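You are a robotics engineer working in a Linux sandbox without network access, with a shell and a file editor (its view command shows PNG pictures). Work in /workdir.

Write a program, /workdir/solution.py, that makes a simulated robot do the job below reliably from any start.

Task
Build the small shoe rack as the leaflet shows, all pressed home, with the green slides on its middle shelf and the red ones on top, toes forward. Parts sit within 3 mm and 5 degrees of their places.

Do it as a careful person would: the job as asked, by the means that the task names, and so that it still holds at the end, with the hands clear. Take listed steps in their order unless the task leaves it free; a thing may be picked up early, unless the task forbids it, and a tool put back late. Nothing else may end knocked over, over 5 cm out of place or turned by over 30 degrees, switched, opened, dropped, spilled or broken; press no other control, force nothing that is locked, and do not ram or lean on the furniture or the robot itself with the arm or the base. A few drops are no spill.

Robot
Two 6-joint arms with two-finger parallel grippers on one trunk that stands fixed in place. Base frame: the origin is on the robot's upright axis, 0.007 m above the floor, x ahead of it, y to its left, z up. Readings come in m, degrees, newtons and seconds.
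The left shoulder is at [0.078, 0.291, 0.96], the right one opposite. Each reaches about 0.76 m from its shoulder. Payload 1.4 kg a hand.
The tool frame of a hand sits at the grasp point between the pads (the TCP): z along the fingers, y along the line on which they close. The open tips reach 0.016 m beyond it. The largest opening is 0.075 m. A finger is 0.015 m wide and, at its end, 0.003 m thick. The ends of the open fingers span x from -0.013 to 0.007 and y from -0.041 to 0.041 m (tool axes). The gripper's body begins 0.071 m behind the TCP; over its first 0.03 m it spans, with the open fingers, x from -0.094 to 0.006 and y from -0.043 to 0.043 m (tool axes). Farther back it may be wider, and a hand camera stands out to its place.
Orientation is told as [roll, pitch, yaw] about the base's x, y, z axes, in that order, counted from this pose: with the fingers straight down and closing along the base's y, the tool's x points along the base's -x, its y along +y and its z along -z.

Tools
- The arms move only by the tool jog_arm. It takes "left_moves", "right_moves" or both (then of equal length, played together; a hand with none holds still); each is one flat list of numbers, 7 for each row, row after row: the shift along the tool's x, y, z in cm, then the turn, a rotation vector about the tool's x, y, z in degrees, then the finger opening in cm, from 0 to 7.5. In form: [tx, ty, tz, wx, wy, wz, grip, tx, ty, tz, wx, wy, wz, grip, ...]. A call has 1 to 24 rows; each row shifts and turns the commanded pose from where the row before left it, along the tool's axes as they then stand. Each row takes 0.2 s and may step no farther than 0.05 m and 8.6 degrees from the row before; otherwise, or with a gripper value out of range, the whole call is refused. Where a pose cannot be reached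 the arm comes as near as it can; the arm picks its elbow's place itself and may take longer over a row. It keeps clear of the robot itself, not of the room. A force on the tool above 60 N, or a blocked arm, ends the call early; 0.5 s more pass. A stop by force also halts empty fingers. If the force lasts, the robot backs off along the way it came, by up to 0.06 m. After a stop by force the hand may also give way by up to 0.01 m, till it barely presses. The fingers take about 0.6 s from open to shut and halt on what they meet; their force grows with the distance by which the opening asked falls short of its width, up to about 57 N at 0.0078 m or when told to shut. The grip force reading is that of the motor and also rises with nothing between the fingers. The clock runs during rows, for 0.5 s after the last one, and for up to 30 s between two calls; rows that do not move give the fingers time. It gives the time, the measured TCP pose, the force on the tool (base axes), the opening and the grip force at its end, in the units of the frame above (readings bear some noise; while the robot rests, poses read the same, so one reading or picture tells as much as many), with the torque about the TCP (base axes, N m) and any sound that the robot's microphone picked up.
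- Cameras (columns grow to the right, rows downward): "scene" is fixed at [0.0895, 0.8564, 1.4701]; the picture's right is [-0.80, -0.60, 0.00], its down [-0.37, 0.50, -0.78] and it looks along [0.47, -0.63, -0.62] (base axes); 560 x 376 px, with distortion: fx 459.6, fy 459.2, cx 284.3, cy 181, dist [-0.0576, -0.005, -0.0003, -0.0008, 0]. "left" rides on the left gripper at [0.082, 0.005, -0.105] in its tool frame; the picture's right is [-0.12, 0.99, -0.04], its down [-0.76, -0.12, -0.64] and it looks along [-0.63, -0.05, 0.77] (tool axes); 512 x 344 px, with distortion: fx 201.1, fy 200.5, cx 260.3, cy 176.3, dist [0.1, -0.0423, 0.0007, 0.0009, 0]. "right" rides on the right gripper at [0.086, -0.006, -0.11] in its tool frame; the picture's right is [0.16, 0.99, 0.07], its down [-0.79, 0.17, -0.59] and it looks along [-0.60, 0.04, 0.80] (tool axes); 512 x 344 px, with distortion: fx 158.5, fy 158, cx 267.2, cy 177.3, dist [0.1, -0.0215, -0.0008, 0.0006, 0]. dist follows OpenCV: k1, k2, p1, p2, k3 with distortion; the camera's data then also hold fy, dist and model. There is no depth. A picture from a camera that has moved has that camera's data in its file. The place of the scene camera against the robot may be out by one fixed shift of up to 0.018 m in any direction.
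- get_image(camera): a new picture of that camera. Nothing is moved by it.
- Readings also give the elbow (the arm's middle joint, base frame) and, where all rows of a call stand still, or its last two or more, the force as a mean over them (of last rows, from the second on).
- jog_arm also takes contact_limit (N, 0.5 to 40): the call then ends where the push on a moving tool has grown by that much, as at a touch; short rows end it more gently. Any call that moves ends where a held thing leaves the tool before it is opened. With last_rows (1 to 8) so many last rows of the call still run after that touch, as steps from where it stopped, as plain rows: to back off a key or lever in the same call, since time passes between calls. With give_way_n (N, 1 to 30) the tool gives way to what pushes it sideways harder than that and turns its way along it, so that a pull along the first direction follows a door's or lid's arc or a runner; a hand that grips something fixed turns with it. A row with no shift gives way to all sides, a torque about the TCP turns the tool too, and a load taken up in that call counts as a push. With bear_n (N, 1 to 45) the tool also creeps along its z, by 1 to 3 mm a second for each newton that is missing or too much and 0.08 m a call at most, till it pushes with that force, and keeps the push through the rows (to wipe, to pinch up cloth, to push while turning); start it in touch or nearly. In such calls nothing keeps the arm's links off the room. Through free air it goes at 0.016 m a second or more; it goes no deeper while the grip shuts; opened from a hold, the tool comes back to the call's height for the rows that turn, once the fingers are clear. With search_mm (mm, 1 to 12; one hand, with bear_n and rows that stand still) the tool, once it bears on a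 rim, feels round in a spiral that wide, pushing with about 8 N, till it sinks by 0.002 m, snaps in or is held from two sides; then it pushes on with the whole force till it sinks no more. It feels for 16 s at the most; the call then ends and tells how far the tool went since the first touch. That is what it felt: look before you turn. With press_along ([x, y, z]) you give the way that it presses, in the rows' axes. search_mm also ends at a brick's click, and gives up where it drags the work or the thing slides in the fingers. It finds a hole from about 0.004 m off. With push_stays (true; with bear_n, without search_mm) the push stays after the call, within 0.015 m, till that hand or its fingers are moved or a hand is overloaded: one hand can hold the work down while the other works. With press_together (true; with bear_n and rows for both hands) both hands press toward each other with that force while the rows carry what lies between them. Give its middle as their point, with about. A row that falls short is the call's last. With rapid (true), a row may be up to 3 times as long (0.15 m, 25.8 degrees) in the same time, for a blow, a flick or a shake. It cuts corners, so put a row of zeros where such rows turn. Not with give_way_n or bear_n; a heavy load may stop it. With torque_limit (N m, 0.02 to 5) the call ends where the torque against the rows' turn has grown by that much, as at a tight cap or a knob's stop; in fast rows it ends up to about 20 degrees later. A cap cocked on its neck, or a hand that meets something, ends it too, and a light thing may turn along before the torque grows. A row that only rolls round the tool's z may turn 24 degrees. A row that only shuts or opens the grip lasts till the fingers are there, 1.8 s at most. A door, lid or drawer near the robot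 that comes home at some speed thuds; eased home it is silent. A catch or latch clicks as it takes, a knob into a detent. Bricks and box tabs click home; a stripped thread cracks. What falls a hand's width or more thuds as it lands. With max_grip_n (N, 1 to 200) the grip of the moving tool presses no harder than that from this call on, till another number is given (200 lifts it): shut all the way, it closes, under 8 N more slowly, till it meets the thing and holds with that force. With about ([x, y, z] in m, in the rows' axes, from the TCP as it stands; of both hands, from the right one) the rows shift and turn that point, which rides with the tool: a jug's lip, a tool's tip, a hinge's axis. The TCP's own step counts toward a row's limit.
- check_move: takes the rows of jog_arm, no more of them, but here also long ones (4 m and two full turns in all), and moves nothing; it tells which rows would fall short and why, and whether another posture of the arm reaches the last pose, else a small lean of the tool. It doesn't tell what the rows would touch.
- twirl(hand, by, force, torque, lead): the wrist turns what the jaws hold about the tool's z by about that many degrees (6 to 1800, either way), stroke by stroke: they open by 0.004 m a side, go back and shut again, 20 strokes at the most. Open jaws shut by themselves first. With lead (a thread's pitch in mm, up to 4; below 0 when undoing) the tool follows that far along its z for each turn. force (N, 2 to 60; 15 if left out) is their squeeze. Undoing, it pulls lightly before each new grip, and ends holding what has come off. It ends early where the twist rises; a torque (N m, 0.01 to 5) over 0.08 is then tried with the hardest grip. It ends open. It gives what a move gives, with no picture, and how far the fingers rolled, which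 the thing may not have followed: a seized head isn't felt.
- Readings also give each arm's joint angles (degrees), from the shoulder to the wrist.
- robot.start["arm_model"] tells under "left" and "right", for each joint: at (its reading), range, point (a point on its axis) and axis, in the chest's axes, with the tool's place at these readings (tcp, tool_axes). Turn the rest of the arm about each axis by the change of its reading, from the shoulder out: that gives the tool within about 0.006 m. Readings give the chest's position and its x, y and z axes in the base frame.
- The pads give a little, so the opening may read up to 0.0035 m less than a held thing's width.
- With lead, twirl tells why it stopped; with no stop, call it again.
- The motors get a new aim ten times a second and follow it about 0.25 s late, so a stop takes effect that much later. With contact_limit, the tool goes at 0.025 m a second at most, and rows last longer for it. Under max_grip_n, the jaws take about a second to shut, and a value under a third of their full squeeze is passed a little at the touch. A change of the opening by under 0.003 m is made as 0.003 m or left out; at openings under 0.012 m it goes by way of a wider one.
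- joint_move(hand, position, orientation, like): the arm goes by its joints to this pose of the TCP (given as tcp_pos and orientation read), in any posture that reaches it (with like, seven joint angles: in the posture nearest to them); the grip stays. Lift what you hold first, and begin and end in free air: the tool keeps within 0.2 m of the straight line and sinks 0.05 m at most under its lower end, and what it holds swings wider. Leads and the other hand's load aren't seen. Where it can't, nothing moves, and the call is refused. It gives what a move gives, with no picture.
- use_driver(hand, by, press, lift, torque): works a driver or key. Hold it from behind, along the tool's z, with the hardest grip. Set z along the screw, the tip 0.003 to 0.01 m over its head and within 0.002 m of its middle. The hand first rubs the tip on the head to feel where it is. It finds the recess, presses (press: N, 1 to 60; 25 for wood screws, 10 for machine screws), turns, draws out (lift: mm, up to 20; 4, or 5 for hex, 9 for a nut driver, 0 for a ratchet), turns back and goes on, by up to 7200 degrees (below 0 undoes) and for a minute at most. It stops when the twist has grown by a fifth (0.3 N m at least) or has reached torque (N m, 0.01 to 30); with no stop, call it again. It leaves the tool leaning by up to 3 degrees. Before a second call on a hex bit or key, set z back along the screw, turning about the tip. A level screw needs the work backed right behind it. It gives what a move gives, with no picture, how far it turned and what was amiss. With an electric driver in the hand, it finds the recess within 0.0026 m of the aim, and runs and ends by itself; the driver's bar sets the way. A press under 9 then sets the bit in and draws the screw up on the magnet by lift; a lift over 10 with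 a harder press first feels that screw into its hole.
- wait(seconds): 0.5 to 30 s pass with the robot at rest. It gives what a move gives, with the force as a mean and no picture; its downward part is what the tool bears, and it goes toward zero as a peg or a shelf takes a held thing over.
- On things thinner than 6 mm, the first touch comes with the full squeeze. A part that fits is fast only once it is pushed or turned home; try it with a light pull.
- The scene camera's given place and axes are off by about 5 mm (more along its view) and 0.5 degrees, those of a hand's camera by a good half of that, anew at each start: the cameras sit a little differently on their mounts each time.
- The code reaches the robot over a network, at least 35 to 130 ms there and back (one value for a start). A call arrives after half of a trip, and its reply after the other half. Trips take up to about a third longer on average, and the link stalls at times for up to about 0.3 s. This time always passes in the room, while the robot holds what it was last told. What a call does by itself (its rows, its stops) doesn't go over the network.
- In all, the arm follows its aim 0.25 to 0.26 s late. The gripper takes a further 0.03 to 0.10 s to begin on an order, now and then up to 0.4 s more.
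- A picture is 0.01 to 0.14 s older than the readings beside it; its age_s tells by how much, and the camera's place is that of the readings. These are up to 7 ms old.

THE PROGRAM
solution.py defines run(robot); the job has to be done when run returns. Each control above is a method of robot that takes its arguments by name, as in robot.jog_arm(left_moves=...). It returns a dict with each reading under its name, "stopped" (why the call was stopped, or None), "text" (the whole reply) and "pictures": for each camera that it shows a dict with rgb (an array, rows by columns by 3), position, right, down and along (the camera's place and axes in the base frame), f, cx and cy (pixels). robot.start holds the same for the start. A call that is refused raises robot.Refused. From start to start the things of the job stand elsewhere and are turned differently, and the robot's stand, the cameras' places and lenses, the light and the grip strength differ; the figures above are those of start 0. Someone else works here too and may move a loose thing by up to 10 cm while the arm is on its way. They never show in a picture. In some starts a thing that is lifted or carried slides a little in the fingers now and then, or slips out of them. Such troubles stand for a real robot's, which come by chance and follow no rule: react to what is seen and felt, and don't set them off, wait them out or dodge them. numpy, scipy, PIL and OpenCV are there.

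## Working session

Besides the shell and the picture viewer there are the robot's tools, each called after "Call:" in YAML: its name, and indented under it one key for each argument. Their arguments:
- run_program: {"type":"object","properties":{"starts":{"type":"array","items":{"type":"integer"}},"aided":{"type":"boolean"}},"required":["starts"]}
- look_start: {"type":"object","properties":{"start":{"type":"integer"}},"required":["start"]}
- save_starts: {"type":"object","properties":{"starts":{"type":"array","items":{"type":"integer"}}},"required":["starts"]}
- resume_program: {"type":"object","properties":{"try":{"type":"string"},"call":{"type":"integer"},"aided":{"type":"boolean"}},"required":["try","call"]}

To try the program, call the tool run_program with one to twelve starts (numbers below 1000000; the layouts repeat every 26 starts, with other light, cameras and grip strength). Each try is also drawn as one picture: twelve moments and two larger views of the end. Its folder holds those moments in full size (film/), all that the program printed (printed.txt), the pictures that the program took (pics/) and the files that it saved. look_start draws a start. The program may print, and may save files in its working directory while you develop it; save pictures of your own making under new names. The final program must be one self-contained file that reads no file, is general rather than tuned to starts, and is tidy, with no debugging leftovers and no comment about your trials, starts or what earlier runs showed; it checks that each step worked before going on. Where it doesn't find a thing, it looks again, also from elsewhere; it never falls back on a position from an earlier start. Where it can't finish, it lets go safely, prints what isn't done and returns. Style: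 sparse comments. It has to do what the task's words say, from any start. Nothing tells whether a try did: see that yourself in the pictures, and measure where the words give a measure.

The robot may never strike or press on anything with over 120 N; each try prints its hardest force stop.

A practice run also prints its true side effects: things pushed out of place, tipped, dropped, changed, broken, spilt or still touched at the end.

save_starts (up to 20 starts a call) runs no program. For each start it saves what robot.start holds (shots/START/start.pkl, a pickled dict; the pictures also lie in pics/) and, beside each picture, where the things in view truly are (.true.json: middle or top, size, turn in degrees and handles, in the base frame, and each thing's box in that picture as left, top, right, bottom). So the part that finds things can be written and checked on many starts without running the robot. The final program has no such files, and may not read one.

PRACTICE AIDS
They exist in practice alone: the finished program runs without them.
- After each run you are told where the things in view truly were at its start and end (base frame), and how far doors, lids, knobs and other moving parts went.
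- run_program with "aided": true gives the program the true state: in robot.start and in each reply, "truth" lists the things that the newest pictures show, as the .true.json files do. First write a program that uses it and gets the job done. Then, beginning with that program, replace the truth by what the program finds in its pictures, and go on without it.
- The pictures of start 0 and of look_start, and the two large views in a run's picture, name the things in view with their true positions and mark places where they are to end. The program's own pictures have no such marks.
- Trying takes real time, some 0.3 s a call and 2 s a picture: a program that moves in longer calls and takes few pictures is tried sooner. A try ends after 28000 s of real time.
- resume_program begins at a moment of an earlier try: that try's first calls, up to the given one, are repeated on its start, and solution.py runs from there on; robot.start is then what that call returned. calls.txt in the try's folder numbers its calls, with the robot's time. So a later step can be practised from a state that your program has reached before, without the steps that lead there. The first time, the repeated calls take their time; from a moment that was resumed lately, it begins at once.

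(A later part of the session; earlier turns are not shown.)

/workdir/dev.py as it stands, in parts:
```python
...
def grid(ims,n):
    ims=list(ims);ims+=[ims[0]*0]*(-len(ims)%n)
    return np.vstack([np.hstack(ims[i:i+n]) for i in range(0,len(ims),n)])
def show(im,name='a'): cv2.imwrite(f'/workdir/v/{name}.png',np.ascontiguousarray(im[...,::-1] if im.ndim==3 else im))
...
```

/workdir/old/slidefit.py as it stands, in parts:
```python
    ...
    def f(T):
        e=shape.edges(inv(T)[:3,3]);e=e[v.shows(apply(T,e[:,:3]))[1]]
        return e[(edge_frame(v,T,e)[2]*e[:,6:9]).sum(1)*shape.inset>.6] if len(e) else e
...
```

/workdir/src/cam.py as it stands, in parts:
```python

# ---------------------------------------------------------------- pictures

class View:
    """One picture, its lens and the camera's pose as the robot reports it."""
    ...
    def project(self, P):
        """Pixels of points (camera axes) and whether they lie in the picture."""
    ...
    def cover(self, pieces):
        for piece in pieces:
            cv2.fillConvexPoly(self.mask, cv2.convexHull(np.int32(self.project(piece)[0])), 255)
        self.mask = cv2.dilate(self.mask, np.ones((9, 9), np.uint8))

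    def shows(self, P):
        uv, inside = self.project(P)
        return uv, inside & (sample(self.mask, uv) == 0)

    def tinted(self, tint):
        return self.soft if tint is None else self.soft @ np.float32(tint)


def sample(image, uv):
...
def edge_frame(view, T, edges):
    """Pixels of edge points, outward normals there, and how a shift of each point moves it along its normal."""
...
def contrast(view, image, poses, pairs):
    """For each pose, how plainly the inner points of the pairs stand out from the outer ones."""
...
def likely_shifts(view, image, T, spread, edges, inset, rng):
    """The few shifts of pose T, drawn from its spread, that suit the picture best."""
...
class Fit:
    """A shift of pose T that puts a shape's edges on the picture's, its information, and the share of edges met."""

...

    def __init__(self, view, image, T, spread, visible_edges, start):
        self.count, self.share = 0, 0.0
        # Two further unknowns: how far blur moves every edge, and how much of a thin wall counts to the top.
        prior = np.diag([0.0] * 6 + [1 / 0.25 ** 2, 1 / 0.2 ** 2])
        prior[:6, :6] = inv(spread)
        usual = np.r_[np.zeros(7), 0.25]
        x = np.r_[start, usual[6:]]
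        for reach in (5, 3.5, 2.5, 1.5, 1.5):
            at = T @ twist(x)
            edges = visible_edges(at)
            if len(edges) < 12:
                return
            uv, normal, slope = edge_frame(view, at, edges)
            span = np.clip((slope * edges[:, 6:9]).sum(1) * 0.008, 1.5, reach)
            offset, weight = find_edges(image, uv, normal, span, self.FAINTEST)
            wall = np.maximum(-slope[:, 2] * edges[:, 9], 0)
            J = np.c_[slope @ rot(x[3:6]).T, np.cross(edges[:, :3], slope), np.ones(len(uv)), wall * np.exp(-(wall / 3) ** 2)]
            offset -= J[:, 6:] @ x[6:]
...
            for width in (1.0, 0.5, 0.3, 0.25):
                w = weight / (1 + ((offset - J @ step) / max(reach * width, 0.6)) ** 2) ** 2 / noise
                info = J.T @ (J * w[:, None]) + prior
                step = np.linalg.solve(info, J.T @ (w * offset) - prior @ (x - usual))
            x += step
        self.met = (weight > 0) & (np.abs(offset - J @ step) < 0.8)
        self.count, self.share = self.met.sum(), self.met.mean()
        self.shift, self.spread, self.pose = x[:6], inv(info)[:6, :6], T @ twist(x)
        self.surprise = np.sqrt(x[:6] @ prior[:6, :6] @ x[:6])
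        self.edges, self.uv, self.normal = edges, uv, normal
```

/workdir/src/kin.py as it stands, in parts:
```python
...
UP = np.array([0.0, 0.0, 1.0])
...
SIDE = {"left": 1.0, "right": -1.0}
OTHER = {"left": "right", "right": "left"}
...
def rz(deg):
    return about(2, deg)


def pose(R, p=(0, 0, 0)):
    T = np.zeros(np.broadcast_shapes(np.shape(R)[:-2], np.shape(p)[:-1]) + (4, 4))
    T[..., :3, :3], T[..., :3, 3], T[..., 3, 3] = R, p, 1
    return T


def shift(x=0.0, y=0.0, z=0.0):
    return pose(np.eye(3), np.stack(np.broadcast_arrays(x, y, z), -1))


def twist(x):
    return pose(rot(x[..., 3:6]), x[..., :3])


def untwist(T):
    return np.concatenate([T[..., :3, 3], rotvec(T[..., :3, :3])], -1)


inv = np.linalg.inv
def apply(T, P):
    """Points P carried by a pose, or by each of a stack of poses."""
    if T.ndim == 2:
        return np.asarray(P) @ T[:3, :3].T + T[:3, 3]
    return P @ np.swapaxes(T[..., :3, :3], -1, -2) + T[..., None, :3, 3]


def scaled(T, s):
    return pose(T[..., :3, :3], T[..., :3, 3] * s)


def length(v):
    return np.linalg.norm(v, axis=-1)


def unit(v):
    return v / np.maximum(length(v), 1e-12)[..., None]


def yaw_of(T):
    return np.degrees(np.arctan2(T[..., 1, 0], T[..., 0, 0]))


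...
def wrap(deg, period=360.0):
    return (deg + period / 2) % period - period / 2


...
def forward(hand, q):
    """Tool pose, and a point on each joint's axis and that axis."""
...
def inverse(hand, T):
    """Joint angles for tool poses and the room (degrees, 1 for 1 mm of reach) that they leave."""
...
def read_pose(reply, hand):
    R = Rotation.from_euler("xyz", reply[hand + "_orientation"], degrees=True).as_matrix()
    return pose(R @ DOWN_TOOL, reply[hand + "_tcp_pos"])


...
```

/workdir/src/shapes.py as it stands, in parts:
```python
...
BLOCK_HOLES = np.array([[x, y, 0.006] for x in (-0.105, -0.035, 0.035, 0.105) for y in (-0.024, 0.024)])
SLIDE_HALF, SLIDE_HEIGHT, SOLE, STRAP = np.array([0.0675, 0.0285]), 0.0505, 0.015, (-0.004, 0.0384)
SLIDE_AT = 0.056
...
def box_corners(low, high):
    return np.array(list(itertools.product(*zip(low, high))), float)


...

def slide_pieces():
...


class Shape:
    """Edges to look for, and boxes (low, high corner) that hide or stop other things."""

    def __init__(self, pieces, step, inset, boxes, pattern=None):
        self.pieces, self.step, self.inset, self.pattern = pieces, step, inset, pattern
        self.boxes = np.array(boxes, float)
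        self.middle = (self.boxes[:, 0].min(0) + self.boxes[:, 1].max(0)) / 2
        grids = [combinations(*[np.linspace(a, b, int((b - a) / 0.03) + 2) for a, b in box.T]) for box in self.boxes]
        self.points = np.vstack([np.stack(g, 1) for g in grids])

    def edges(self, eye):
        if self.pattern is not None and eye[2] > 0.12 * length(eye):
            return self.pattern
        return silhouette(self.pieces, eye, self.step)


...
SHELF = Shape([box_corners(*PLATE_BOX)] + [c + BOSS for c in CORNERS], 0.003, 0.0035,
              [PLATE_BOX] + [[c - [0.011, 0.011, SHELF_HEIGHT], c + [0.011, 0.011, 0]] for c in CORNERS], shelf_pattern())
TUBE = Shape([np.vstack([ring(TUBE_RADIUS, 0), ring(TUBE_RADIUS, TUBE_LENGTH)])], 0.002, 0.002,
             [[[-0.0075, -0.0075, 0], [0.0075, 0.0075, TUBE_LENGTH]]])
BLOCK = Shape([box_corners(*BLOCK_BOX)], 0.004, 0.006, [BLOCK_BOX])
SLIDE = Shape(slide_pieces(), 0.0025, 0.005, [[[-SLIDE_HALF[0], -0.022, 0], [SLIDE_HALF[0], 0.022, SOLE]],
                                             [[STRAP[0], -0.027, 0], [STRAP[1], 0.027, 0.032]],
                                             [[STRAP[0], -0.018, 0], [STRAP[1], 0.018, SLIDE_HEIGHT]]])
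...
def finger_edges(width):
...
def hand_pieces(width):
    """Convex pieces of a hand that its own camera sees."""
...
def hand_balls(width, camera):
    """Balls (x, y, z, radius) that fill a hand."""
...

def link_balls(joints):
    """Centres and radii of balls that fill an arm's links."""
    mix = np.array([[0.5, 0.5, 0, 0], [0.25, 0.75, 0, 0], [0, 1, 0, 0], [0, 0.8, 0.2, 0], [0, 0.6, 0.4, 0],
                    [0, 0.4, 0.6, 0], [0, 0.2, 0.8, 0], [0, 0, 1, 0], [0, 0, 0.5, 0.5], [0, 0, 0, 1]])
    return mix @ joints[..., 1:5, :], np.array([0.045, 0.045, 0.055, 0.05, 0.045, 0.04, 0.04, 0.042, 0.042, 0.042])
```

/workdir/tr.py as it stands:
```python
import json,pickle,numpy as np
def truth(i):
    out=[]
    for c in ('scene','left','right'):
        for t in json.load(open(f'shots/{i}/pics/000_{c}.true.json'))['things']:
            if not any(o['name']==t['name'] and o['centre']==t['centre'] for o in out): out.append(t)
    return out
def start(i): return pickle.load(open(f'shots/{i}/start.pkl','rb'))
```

View /workdir/v/a.png

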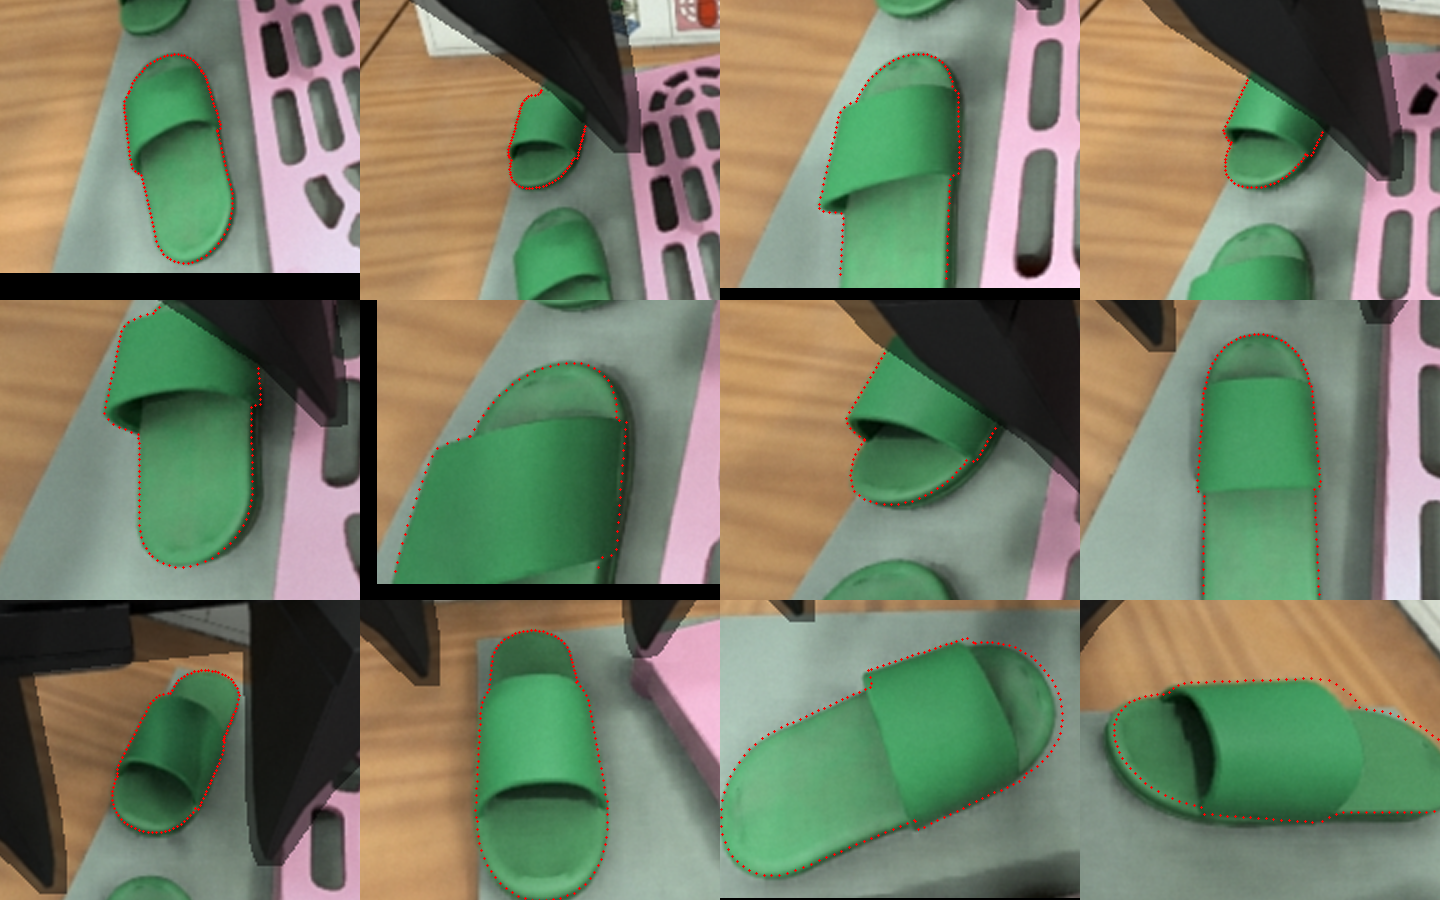

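```bash
cd /workdir && python - <<'EOF'
s=open('src/shapes.py').read()
a=s.index('def slide_pieces');b=s.index('class Shape')
s=s[:a]+'''def slide_pieces():
    arc = rz(np.arange(0, 91, 10))[:, :2, 0]
    outline = np.vstack([[-0.0445, 0] + arc * [-0.023, 0.0227], [0.0365, 0] + arc * [0.031, 0.0266]])
    sole = [[x, side * y, z] for x, y in outline for side in (1, -1) for z in (SOLE - 0.0015, SOLE)]
    strap = [[x, side * 0.0274 * y, 0.0094 + rise * z] for y, z in arc ** 0.83 for side in (1, -1)
             for x, rise in zip(STRAP, (0.0418, 0.0331))]
    return [np.array(sole), np.array(strap)]


'''+s[b:]
s=s.replace("0.0505, 0.013, (-0.004, 0.038)","0.0505, 0.015, (-0.004, 0.0384)")
open('src/shapes.py','w').write(s)
s=open('src/cam.py').read()
s=s.replace("    EDGE_NOISE, FAINTEST = 1.0, 2.5\n","    EDGE_NOISE, SHARED_NOISE, FAINTEST = 0.5, 0.1, 2.5\n")
s=s.replace("            step = np.zeros(8)\n","            step, noise = np.zeros(8), self.EDGE_NOISE ** 2 + len(uv) * self.SHARED_NOISE ** 2\n").replace("** 2) ** 2 / self.EDGE_NOISE ** 2","** 2) ** 2 / noise")
open('src/cam.py','w').write(s)
EOF
mv slidefit.py old/
cat > src/world.py <<'EOF'


# ---------------------------------------------------------------- where everything is

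TINTS = {"blue": (-0.6, 0.3, 1.0), "cream": (0.6, 0.3, 0.1), "pink": (0.9, -0.6, 0.4),
         "green": (-0.8, 1.4, -0.6), "red": (1.0, -1.4, 0.4), "wood": (0.8, 0.4, -1.2)}
ROBOT_BOX = np.array([[-0.25, -0.42, 0.0], [0.15, 0.42, 0.9]])


def spread(mm, deg):
    """Standard deviations of a pose, from millimetres and degrees."""
    return np.r_[np.ones(3) * mm / 1000, np.radians(np.ones(3) * deg)]


class Thing:
    """Its parent is None (the room), a hand or another thing. T is None while its place is unknown."""

    def __init__(self, name, shape, colour=None):
        self.name, self.shape, self.colour = name, shape, colour
        self.parent, self.T, self.done = None, None, False


class World:
    """A Kalman filter over the things' poses and size, the work's height and the errors of arms and cameras."""

    PLAY = np.array([0.12, 0.1, 0.12, 0.25, 0.3, 0.4, 0.0003, 0.0003, 0.0003])

    def __init__(self, start):
        self.rng = np.random.default_rng(0)
        self.x, self.P, self.at = np.zeros(0), np.zeros((0, 0)), {}
        self.shelves = [Thing(f"the {c} shelf", SHELF, c) for c in ("blue", "cream", "pink")]
        self.slides = [Thing(f"a {c} slide", SLIDE, c) for c in ("green", "green", "red", "red")]
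        self.tubes = [Thing("a tube", TUBE) for _ in BLOCK_HOLES]
        self.block = Thing("the tube block", BLOCK, "wood")
        self.things = self.shelves + [self.block] + self.slides + self.tubes
        self.add("size", [1.0], [0.05])
        self.add("floor", [0.75], [0.015])
        self.add("scene", 0, spread(11, 0.7))
        self.q, self.width, self.lens, self.mount = {}, {}, {}, {}
        for hand in SIDE:
            self.add((hand, "joints"), 0, [1.0, 1.0, 1.2, 2.2, 2.2, 3.0])
            self.add((hand, "sag"), [1.0, 1.0, 0.0], [1.0, 1.5, 4.0])
            self.add((hand, "base"), 0, [0.002] * 3)
            self.add((hand, "tool"), 0, spread(2, 1))
            self.add((hand, "mount"), 0, spread(2.5, 0.35))
            self.add((hand, "play"), 0, self.PLAY)
            self.lens[hand] = View(hand, start["pictures"][hand])
            self.mount[hand] = inv(read_pose(start, hand)) @ self.lens[hand].T
        self.lens["scene"] = View("scene", start["pictures"]["scene"])
        for thing in self.things:
            self.add(thing, 0, np.zeros(6))
        self.fences = [(np.eye(4), ROBOT_BOX)]
        self.read(start)

    # -- the filter

    def add(self, key, mean, sigma):
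        self.at[key] = slice(len(self.x), len(self.x) + len(sigma))
        self.x, self.P = np.pad(self.x, (0, len(sigma))), np.pad(self.P, (0, len(sigma)))
        self.renew(key, sigma)
        self.x[self.at[key]] = mean

    def renew(self, key, sigma, kept=0.0):
        at, kept = self.at[key], kept * np.ones(len(sigma))
        self.x[at] *= kept
        self.P[at] *= kept[:, None]
        self.P[:, at] *= kept
        self.P[at, at] += np.diag(np.square(sigma) * (1 - kept ** 2))

    def get(self, key, X=None):
        return (self.x if X is None else X)[..., self.at[key]]

    def linear(self, value, x):
        values = value(x + 1e-6 * np.eye(len(x) + 1, len(x), -1))
        return values[0], (values[1:] - values[0]).T / 1e-6

    def doubt(self, value):
        H = self.linear(value, self.x)[1]
        return H @ self.P @ H.T

    def fuse(self, value, info, pull=0.0):
        """Takes in a measurement of value(x), given as its information matrix and vector."""
        x = self.x
        for _ in range(2):
            seen, H = self.linear(value, x)
            PH = self.P @ H.T
            gain = PH @ inv(np.eye(len(H)) + info @ H @ PH)
            x = self.x + gain @ (pull - info @ (seen + H @ (self.x - x)))
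        P = self.P - gain @ info @ PH.T
        self.x, self.P = x, (P + P.T) / 2

    def assume(self, residual, sigma):
        self.fuse(residual, np.diag(1 / np.square(sigma)))

    def read(self, reply):
        for hand in SIDE:
            q = inverse(hand, read_pose(reply, hand))[0]
            moved = np.abs(q - self.q.get(hand, q))
            self.renew((hand, "play"), self.PLAY, np.exp(-np.r_[moved / 3, [moved.max() / 20] * 3]))
            self.q[hand], self.width[hand] = q, reply[hand + "_width"]

    # -- poses, for the estimate or for a stack X of states

    @property
    def size(self):
        return self.get("size")[0]

    @property
    def floor(self):
        return self.get("floor")[0]

    def hand(self, hand, X=None, q=None):
        q = self.q[hand] if q is None else q
        T, joints, axes = forward(hand, q)
        weight_at = (T[..., None, :3, 3] + 2 * joints[..., 4:5, :]) / 3
        levers = -np.cross(axes, weight_at - joints)[..., 1:4, 2]
        play = self.get((hand, "play"), X)
        q = q + self.get((hand, "joints"), X) + play[..., :6] + (self.get((hand, "sag"), X) * levers) @ np.eye(3, 6, 1)
        base = pose(np.eye(3), self.get((hand, "base"), X) + play[..., 6:])
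        return base @ forward(hand, q)[0] @ twist(self.get((hand, "tool"), X))

    def joints_for(self, hand, goal):
        """Joint readings at which the hand truly has this pose, and the room that they leave."""
        q, room = inverse(hand, goal)
        for _ in range(2):
            q, room = inverse(hand, goal @ inv(self.hand(hand, q=q)) @ forward(hand, q)[0])
        return q, room

    def camera(self, camera, X=None):
        if camera == "scene":
            return self.lens[camera].T @ twist(self.get(camera, X))
        return self.hand(camera, X) @ self.on_hand(camera, X)

    def on_hand(self, hand, X=None):
        return self.mount[hand] @ twist(self.get((hand, "mount"), X))

    def place(self, thing, X=None):
        if thing is None:
            return np.eye(4)
        if thing in SIDE:
            return self.hand(thing, X)
        return self.within(thing.parent, thing.T @ twist(self.get(thing, X)), X)

    def within(self, parent, T, X=None):
        """Pose in the room of a pose in a parent; in a thing it is given at the nominal size."""
        return self.place(parent, X) @ (scaled(T, self.get("size", X)) if isinstance(parent, Thing) else T)

    def relative(self, thing, parent, X=None):
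        T = inv(self.place(parent, X)) @ self.place(thing, X)
        return scaled(T, 1 / self.get("size", X)) if isinstance(parent, Thing) else T

    def put(self, thing, parent, T, sigma):
        thing.parent, thing.T = parent, T
        self.renew(thing, sigma)

    def attach(self, thing, parent):
        T, at = self.relative(thing, parent), self.at[thing]
        F = np.eye(len(self.x))
        F[at] = self.linear(lambda X: untwist(inv(T) @ self.relative(thing, parent, X)), self.x)[1]
        self.x[at], self.P = 0, F @ self.P @ F.T
        thing.parent, thing.T = parent, T

    def loosen(self, thing, sigma, frame=None):
        """The thing may have moved by so much, in the axes of frame and about its origin."""
        A = np.eye(4) if frame is None else inv(self.place(thing)) @ frame
        G = np.kron(np.eye(2), A[:3, :3])
        G[:3, 3:] = np.cross(A[:3, 3], A[:3, :3].T).T
        thing.T = thing.T @ twist(self.get(thing))
        self.x[self.at[thing]] = 0
        self.P[self.at[thing], self.at[thing]] += G * np.square(sigma) @ G.T

    def rest(self, thing, height, up=UP, mm=1.0, deg=0.7):
        """The thing lies level, its axis `up` upright and its origin at a nominal height over the work."""
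        def residual(X):
            T = self.place(thing, X)
            return np.c_[T[:, 2, 3:] - self.get("floor", X) - height * self.get("size", X), T[:, :2, :3] @ up]
        self.assume(residual, spread(mm, deg)[2:5])

    def known(self):
        return [thing for thing in self.things if thing.T is not None]

    def held(self, hand):
        return next((thing for thing in self.known() if thing.parent == hand), None)

    # -- what stands in the way

    def boxes(self, skip=()):
        pairs = self.fences + [(T, box * self.size) for thing in self.known() if thing not in skip
                               for T in [self.place(thing)] for box in thing.shape.boxes]
        return inv(np.array([T for T, _ in pairs])), np.array([box for _, box in pairs])

    def balls(self, hand, q=None, width=None):
        """Centres and radii of the balls of a hand and its arm."""
        q = self.q[hand] if q is None else q
        own = hand_balls(self.width[hand] if width is None else width, self.mount[hand][:3, 3])
        centres, radii = link_balls(forward(hand, q)[1])
        return np.concatenate([apply(self.hand(hand, q=q), own[:, :3]), centres], -2), np.r_[own[:, 3], radii]

    def screens(self, camera, skip=()):
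        """The boxes and balls that can hide something from a camera."""
        frames, boxes = (a[len(self.fences):] for a in self.boxes(skip))
        balls = [self.balls(hand) for hand in SIDE if hand != camera]
        return (frames, boxes + [[-0.002, -0.002, 0], [0.002, 0.002, 0]],
                np.vstack([c for c, _ in balls]), np.concatenate([r for _, r in balls]) + 0.007)

    def obstacles(self, hand, skip=()):
        return *self.boxes(skip), *self.balls(OTHER[hand]), self.floor

    # -- looking

    def view(self, camera, picture):
        view = View(camera, picture)
        if camera != "scene":
            view.cover([apply(inv(self.on_hand(camera)), piece) for piece in hand_pieces(self.width[camera])])
        return view

    def take(self, fit, seen, prior):
        self.fuse(seen, inv(fit.spread) - inv(prior), np.linalg.solve(fit.spread, fit.shift))

    def see_fingers(self, view):
        hand, edges = view.camera, finger_edges(self.width[view.camera])
        T = inv(self.on_hand(hand))

        def seen(X):
            return untwist(inv(self.on_hand(hand, X) @ T))

        prior = self.doubt(seen)
        fit = Fit(view, -view.soft.max(2), T, prior, lambda _: edges, np.zeros(6))
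        if fit.share > 0.6:
            self.take(fit, seen, prior)

    def match(self, view, thing):
        """The best fit of a thing near where it should be; None if too little of it can be seen."""
        def in_camera(X=None):
            return scaled(inv(self.camera(view.camera, X)) @ self.place(thing, X), 1 / self.get("size", X))

        def visible_edges(at):
            edges = shape.edges(inv(at)[:3, 3])
            whole = len(edges)
            edges = edges[view.shows(apply(at, edges[:, :3]))[1]]
            edges = edges[~hidden(camera[:3, 3], apply(camera, apply(at, edges[:, :3]) * self.size), *screens)]
            edges = edges[(edge_frame(view, at, edges)[2] * edges[:, 6:9]).sum(1) * shape.inset > 0.55]
            return edges if len(edges) > min(0.35 * whole, 70) else edges[:0]

        shape, T = thing.shape, in_camera()
        camera, screens = self.camera(view.camera), self.screens(view.camera, [thing])
        edges = visible_edges(T)
        if not len(edges):
            return None
        image = view.tinted(TINTS.get(thing.colour))

        def seen(X):
            return untwist(inv(T) @ in_camera(X))

        prior = self.doubt(seen) + np.diag(spread(0.01, 0.005) ** 2)
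        starts = likely_shifts(view, image, T, prior, edges, shape.inset, self.rng)
        fit = max((Fit(view, image, T, prior, visible_edges, d) for d in starts), key=lambda f: f.count * f.share)
        fit.seen, fit.prior = seen, prior
        return fit

    def locate(self, view, thing):
        """True if the thing was seen about where expected, False if not, None if that place can't be seen."""
        fit = self.match(view, thing)
        if fit is None:
            return None
        if fit.share < 0.6 or fit.surprise > 6:
            return False
        self.take(fit, fit.seen, fit.prior)
        return True

    def candidates(self, view, thing, lying, top, count):
        """Poses, turned from `lying` about the upright, at which the thing's outline shows at the height top."""
        cell, corner = 0.003, np.array([0.1, -0.75])
        ground = np.dstack([*(np.mgrid[:260, :510] * cell + corner[:, None, None]), np.full((260, 510), top)])
        uv, ok = view.shows(apply(inv(self.camera(view.camera)), ground))
        ok = np.float32(ok)
        plan = sample(view.tinted(TINTS.get(thing.colour, (0.1, 0.4, 0.5))), uv) * ok
        plan = np.tanh((plan - cv2.GaussianBlur(plan, (0, 0), 4) / (cv2.GaussianBlur(ok, (0, 0), 4) + 1e-6)) / 25) * ok
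        edges = thing.shape.edges(apply(inv(lying), 9 * UP))
        yaws = np.arange(0, 360, 15) if thing.shape is SLIDE else np.arange(0, 180, 4)
        scores = []
        for yaw in yaws:
            R, stencil = (rz(yaw) @ lying[:3, :3])[:2], np.zeros((131, 131), np.float32)
            for way in (-1, 1):
                at = np.int32(np.round((edges[:, :3] + way * thing.shape.inset * edges[:, 6:9]) @ R.T * self.size / cell))
                np.add.at(stencil, tuple(np.clip(at.T + 65, 0, 130)), -way / len(edges))
            scores.append(cv2.filter2D(plan, -1, stencil, borderType=cv2.BORDER_CONSTANT))
        best, turn, found = np.max(scores, 0), np.argmax(scores, 0), []
        for _ in range(count):
            i, j = np.unravel_index(best.argmax(), best.shape)
            found.append(pose(rz(yaws[turn[i, j]]), [*ground[i, j, :2], 0]) @ lying)
            cv2.circle(best, (int(j), int(i)), 14, -9, -1)
        return found


def hidden(eye, P, frames, boxes, centres, radii):
    """Whether boxes or balls lie between eye (one, or one for each point) and the points P."""
    eye = np.atleast_2d(eye)
    a = apply(frames, eye)
    step = apply(frames, P) - a + 1e-12
    t0, t1 = (boxes[:, :1] - a) / step, (boxes[:, 1:] - a) / step
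    near, far = np.minimum(t0, t1).max(2), np.maximum(t0, t1).min(2)
    ray, to_ball = P - eye, centres[:, None] - eye
    t = np.clip((to_ball * ray).sum(2) / (ray * ray).sum(1), 0, 1)
    return ((near < far) & (near < 1) & (far > 0)).any(0) | (length(to_ball - t[..., None] * ray) < radii[:, None]).any(0)


def clearance(P, radii, frames, boxes, centres, ball_radii, floor):
    """Least distance of each set of balls (P, radii) from boxes, other balls and the work top."""
    flat = np.float32(P.reshape(-1, 3))
    square = (flat * flat).sum(1)[:, None] - 2 * flat @ np.float32(centres.T) + np.float32((centres * centres).sum(1))
    room = np.minimum(flat[:, 2] - floor, (np.sqrt(np.abs(square)) - np.float32(ball_radii)).min(1))
    for T, (low, high) in zip(np.float32(frames), np.float32(boxes)):
        d = np.abs(T[:3, :3] @ flat.T + (T[:3, 3] - (low + high) / 2)[:, None]) - ((high - low) / 2)[:, None]
        room = np.minimum(room, np.sqrt((np.maximum(d, 0) ** 2).sum(0)) + np.minimum(d.max(0), 0))
    return (room.reshape(P.shape[:-1]) - radii).min(-1)
EOF
cat > t1.py <<'EOF'
import os;os.environ['MODS']='kin shapes cam world'
from dev import *
ims=[]
for i in (2,3,5,8,11,20):
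    d=start(i);w=World(d);v=w.view('scene',d['pictures']['scene']);im=v.rgb.copy();C=inv(v.T)
    B=box_corners((-.15,-.42,.86),ROBOT_BOX[1]);uv=v.project(apply(C,B))[0]
    for a in range(8):
        for b in (1,2,4):
            if not a&b: cv2.polylines(im,[np.int32(v.project(apply(C,np.linspace(B[a],B[a|b],20)))[0])],False,(255,0,0))
    for h in SIDE:
        c,r=w.balls(h);P=apply(C,c)
        for u,p,rr in zip(v.project(P)[0],P,r): cv2.circle(im,tuple(np.int32(u)),int(rr*v.f[0]/p[2]),(0,255,0))
    ims.append(im)
show(grid(ims,3))
EOF
python t1.py
```

```text
(no output)
```

View /workdir/v/a.png

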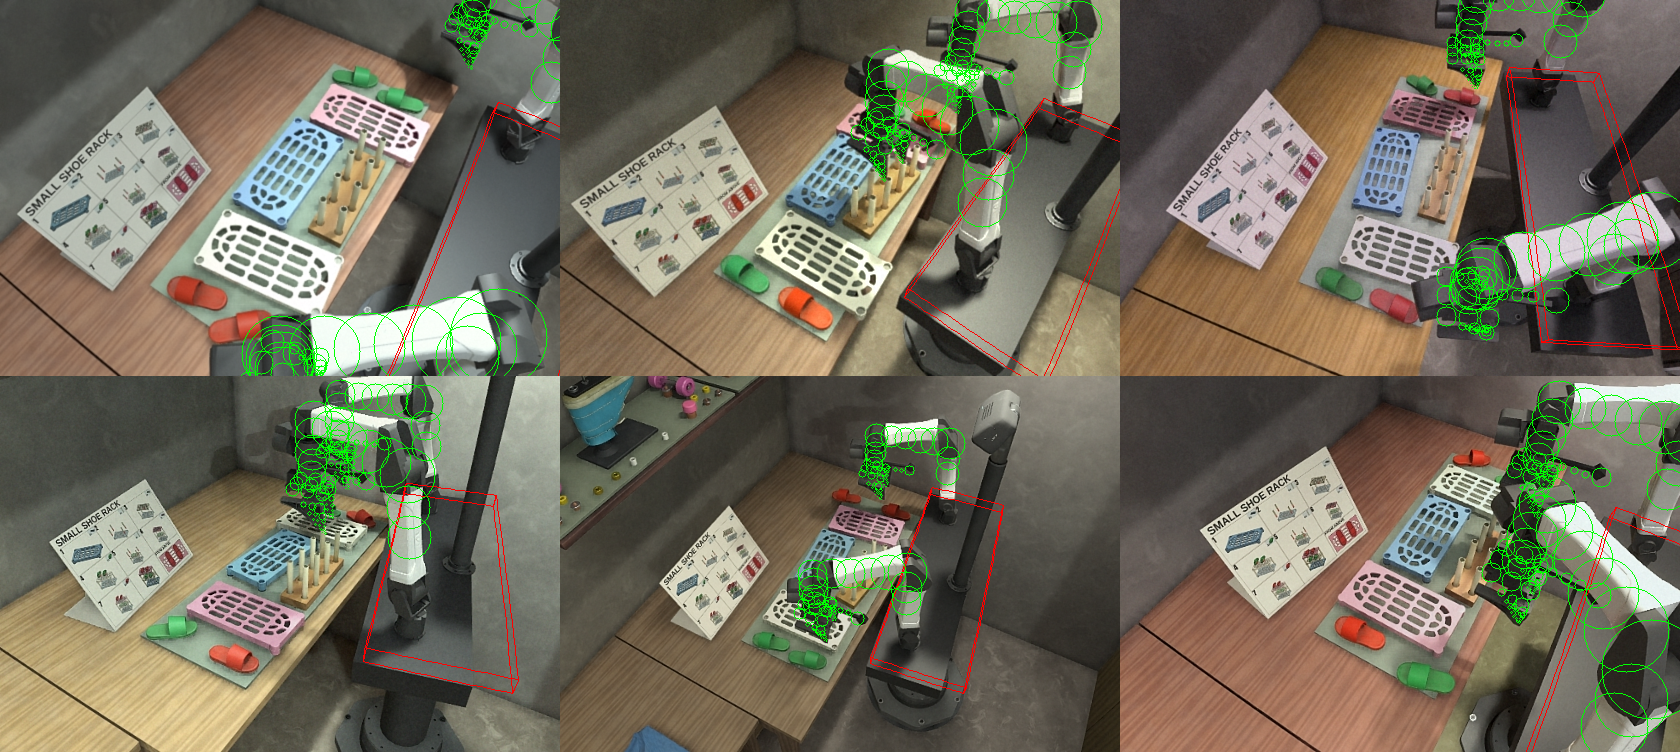

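```bash
cd /workdir && python - <<'EOF'
s=open('src/shapes.py').read()
a=s.index('def link_balls')
s=s[:a]+'''def link_balls(joints, axes):
    """Centres and radii of balls that fill an arm's links."""
    _, shoulder, elbow, fore, wrist, _ = np.moveaxis(joints, -2, 0)
    ahead, motor = unit(fore - elbow), 0.06 * axes[..., 4, :]
    crook = elbow + 0.045 * ahead + 0.05 * np.cross(ahead, axes[..., 1, :])
    centres = [shoulder + t * (elbow - shoulder) for t in (0, 0.25, 0.5, 0.75, 1)]
    centres += [crook + t * (fore - crook) for t in (0, 0.25, 0.5, 0.75, 1)]
    centres += [wrist, wrist + motor, (fore + wrist) / 2 + motor]
    return np.stack(centres, -2), np.array([0.046] * 7 + [0.04] * 6)
'''
open('src/shapes.py','w').write(s)
s=open('src/world.py').read()
s=s.replace("link_balls(forward(hand, q)[1])","link_balls(*forward(hand, q)[1:])")
s=s.replace("[[-0.25, -0.42, 0.0], [0.15, 0.42, 0.9]]","[[-0.25, -0.42, 0.82], [0.142, 0.42, 0.885]]")
s=s.replace('''

def hidden(''','''
    def search(self, view, thing, ways):
        """Looks for a thing all over a picture. A way is how it may lie: its turn and height over the work."""
        best = None
        for lying in ways:
            metric = shift(z=self.floor) @ scaled(lying, self.size)
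            top = apply(metric, thing.shape.edges(apply(inv(metric), 9 * UP))[:, :3] * self.size)[:, 2].mean()
            for T in self.candidates(view, thing, metric, top, 3):
                for turn in (0, 180) if thing.shape is SLIDE else (0,):
                    before = self.x.copy(), self.P.copy()
                    self.put(thing, None, pose(rz(turn) @ T[:3, :3], T[:3, 3]), spread(9, 9 if thing.shape is SLIDE else 3))
                    self.rest(thing, lying[2, 3], lying[2, :3], 2, 1)
                    fit = self.match(view, thing)
                    if fit and fit.share > 0.6:
                        self.take(fit, fit.seen, fit.prior)
                        HOOK(self, view, thing, fit)
                        if fit.share > (best[0] if best else 0.8) and self.plausible(view, thing, fit):
                            best = fit.share, thing.T, self.x, self.P
                    self.x, self.P = before
        thing.T = None
        if best:
            _, thing.T, self.x, self.P = best
        return bool(best)

    def plausible(self, view, thing, fit):
        return True


def hidden(''',1)
open('src/world.py','w').write(s)
EOF
cat > t1.py <<'EOF'
import os;os.environ['MODS']='kin shapes cam world'
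from dev import *
import dev
R=[]
def hook(w,v,th,fit):
    T=w.place(th);lab='none'
    for t in TR:
        per=360 if 'slide' in t['name'] else 180
        if th.name.split()[-1]==t['name'].split()[-1]:
            d=length(T[:2,3]-t['centre'][:2])
            if d<.035: lab=t['name'].split()[-2]+('' if abs(wrap(yaw_of(T)-t['yaw'],per))<12 else '-flip')
    c=[np.median(sample(v.soft,v.project(apply(fit.pose,fit.edges[:,:3]+k*th.shape.inset*fit.edges[:,6:9]))[0]),0) for k in(-1,1)]
    e=fit.edges;pairs=np.float32(np.vstack([e[:,:3]+k*th.shape.inset*e[:,6:9] for k in(-1,1)]))
    R.append((i,v.camera,th.colour,lab,fit.share,fit.count,contrast(v,v.tinted(TINTS[th.colour]),fit.pose[None],pairs)[0],c[0],c[1]))
dev.HOOK=hook
for i in range(0,40):
    d=start(i);TR=truth(i);t0=time.time()
    for cam in ('scene','left','right')[:1+2*(i%2)]:
      for k,z in((0,.03),(1,.03),(2,.03),(3,0),(4,0),(6,0)):
        w=World(d);v=w.view(cam,d['pictures'][cam]);w.search(v,w.things[k],[shift(z=z)])
print(time.time()-t0)
pickle.dump(R,open('v/R.pkl','wb'))
EOF
time python t1.py; cat > t2.py <<'EOF'
from dev import *
R=pickle.load(open('v/R.pkl','rb'));np.set_printoptions(precision=2)
for key in sorted({r[2:4] for r in R}):
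    S=[r for r in R if r[2:4]==key];c=np.array([r[7] for r in S]);c=c/c.max(1)[:,None];P=lambda a:np.percentile(a,[0,10,50,90,100])
    print(key,len(S),'share',P([r[4] for r in S]),'con',P([r[6] for r in S]),'R-G',P(c[:,0]-c[:,1])[::2],'B-G',P(c[:,2]-c[:,1])[::2])
EOF
python t2.py
```

```text
8.62987494468689
('blue', 'blue') 52 share [0.86 0.91 0.99 1.   1.  ] con [0.69 0.76 0.92 0.97 0.99] R-G [-0.24 -0.17 -0.07] B-G [-0.01  0.09  0.19]
('blue', 'cream') 58 share [0.72 0.91 0.99 1.   1.  ] con [0.69 0.83 0.93 0.98 0.99] R-G [-0.21 -0.    0.07] B-G [-0.14 -0.04  0.03]
('blue', 'none') 76 share [0.69 0.83 0.98 1.   1.  ] con [0.65 0.78 0.92 0.97 0.98] R-G [-0.24 -0.01  0.36] B-G [-0.15  0.01  0.17]
('blue', 'pink') 48 share [0.9  0.91 0.97 1.   1.  ] con [0.72 0.77 0.89 0.96 0.99] R-G [-0.13  0.22  0.35] B-G [-0.05  0.04  0.18]
('cream', 'blue') 45 share [0.82 0.87 0.96 0.99 1.  ] con [0.7  0.74 0.84 0.91 0.95] R-G [-0.24 -0.16 -0.07] B-G [-0.02  0.08  0.18]
('cream', 'cream') 62 share [0.72 0.91 0.99 1.   1.  ] con [0.67 0.81 0.92 0.98 0.98] R-G [-0.21 -0.    0.07] B-G [-0.15 -0.03  0.03]
('cream', 'none') 70 share [0.6  0.83 0.97 1.   1.  ] con [0.51 0.75 0.91 0.98 0.98] R-G [-0.23  0.    0.36] B-G [-0.15 -0.01  0.19]
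('cream', 'pink') 59 share [0.91 0.93 0.99 1.   1.  ] con [0.79 0.84 0.94 0.97 0.99] R-G [-0.13  0.21  0.35] B-G [-0.07  0.04  0.18]
('green', 'green') 91 share [0.71 0.84 0.96 1.   1.  ] con [0.86 0.96 0.99 1.   1.  ] R-G [-0.59 -0.45 -0.29] B-G [-0.55 -0.44 -0.26]
('green', 'green-flip') 20 share [0.63 0.65 0.72 0.8  0.88] con [0.77 0.83 0.93 0.98 0.98] R-G [-0.57 -0.44 -0.33] B-G [-0.51 -0.41 -0.23]
('green', 'none') 69 share [0.6  0.61 0.75 0.98 1.  ] con [0.52 0.72 0.94 0.99 1.  ] R-G [-0.58 -0.37  0.28] B-G [-0.56 -0.39  0.16]
('pink', 'blue') 38 share [0.82 0.87 0.96 0.99 1.  ] con [0.67 0.71 0.84 0.9  0.93] R-G [-0.23 -0.16 -0.07] B-G [-0.02  0.08  0.17]
('pink', 'cream') 62 share [0.81 0.91 1.   1.   1.  ] con [0.69 0.84 0.93 0.98 0.98] R-G [-0.21 -0.    0.07] B-G [-0.14 -0.04  0.03]
('pink', 'none') 69 share [0.6  0.83 0.98 1.   1.  ] con [0.67 0.77 0.94 0.98 0.98] R-G [-0.23  0.02  0.35] B-G [-0.15 -0.01  0.18]
('pink', 'pink') 64 share [0.88 0.94 0.99 1.   1.  ] con [0.77 0.85 0.94 0.98 0.99] R-G [-0.13  0.21  0.35] B-G [-0.07  0.04  0.18]
('red', 'none') 66 share [0.6  0.62 0.82 0.99 1.  ] con [0.56 0.7  0.96 1.   1.  ] R-G [-0.03  0.51  0.72] B-G [-0.24  0.    0.2 ]
('red', 'red') 91 share [0.74 0.84 0.97 1.   1.  ] con [0.7  0.94 1.   1.   1.  ] R-G [0.42 0.59 0.72] B-G [-0.26 -0.04  0.13]
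('red', 'red-flip') 17 share [0.61 0.62 0.7  0.86 0.94] con [0.68 0.75 0.96 0.99 1.  ] R-G [0.51 0.56 0.7 ] B-G [-0.18 -0.03  0.01]
('wood', 'none') 83 share [0.61 0.63 0.74 0.92 1.  ] con [0.55 0.62 0.87 0.97 1.  ] R-G [-0.21  0.14  0.28] B-G [-0.42 -0.23  0.02]
('wood', 'tube') 65 share [0.68 0.74 0.83 0.96 1.  ] con [0.78 0.86 0.92 0.97 1.  ] R-G [-0.11  0.16  0.28] B-G [-0.41 -0.26 -0.13]
real	4m3.571s
user	4m4.031s
sys	0m6.821s
```

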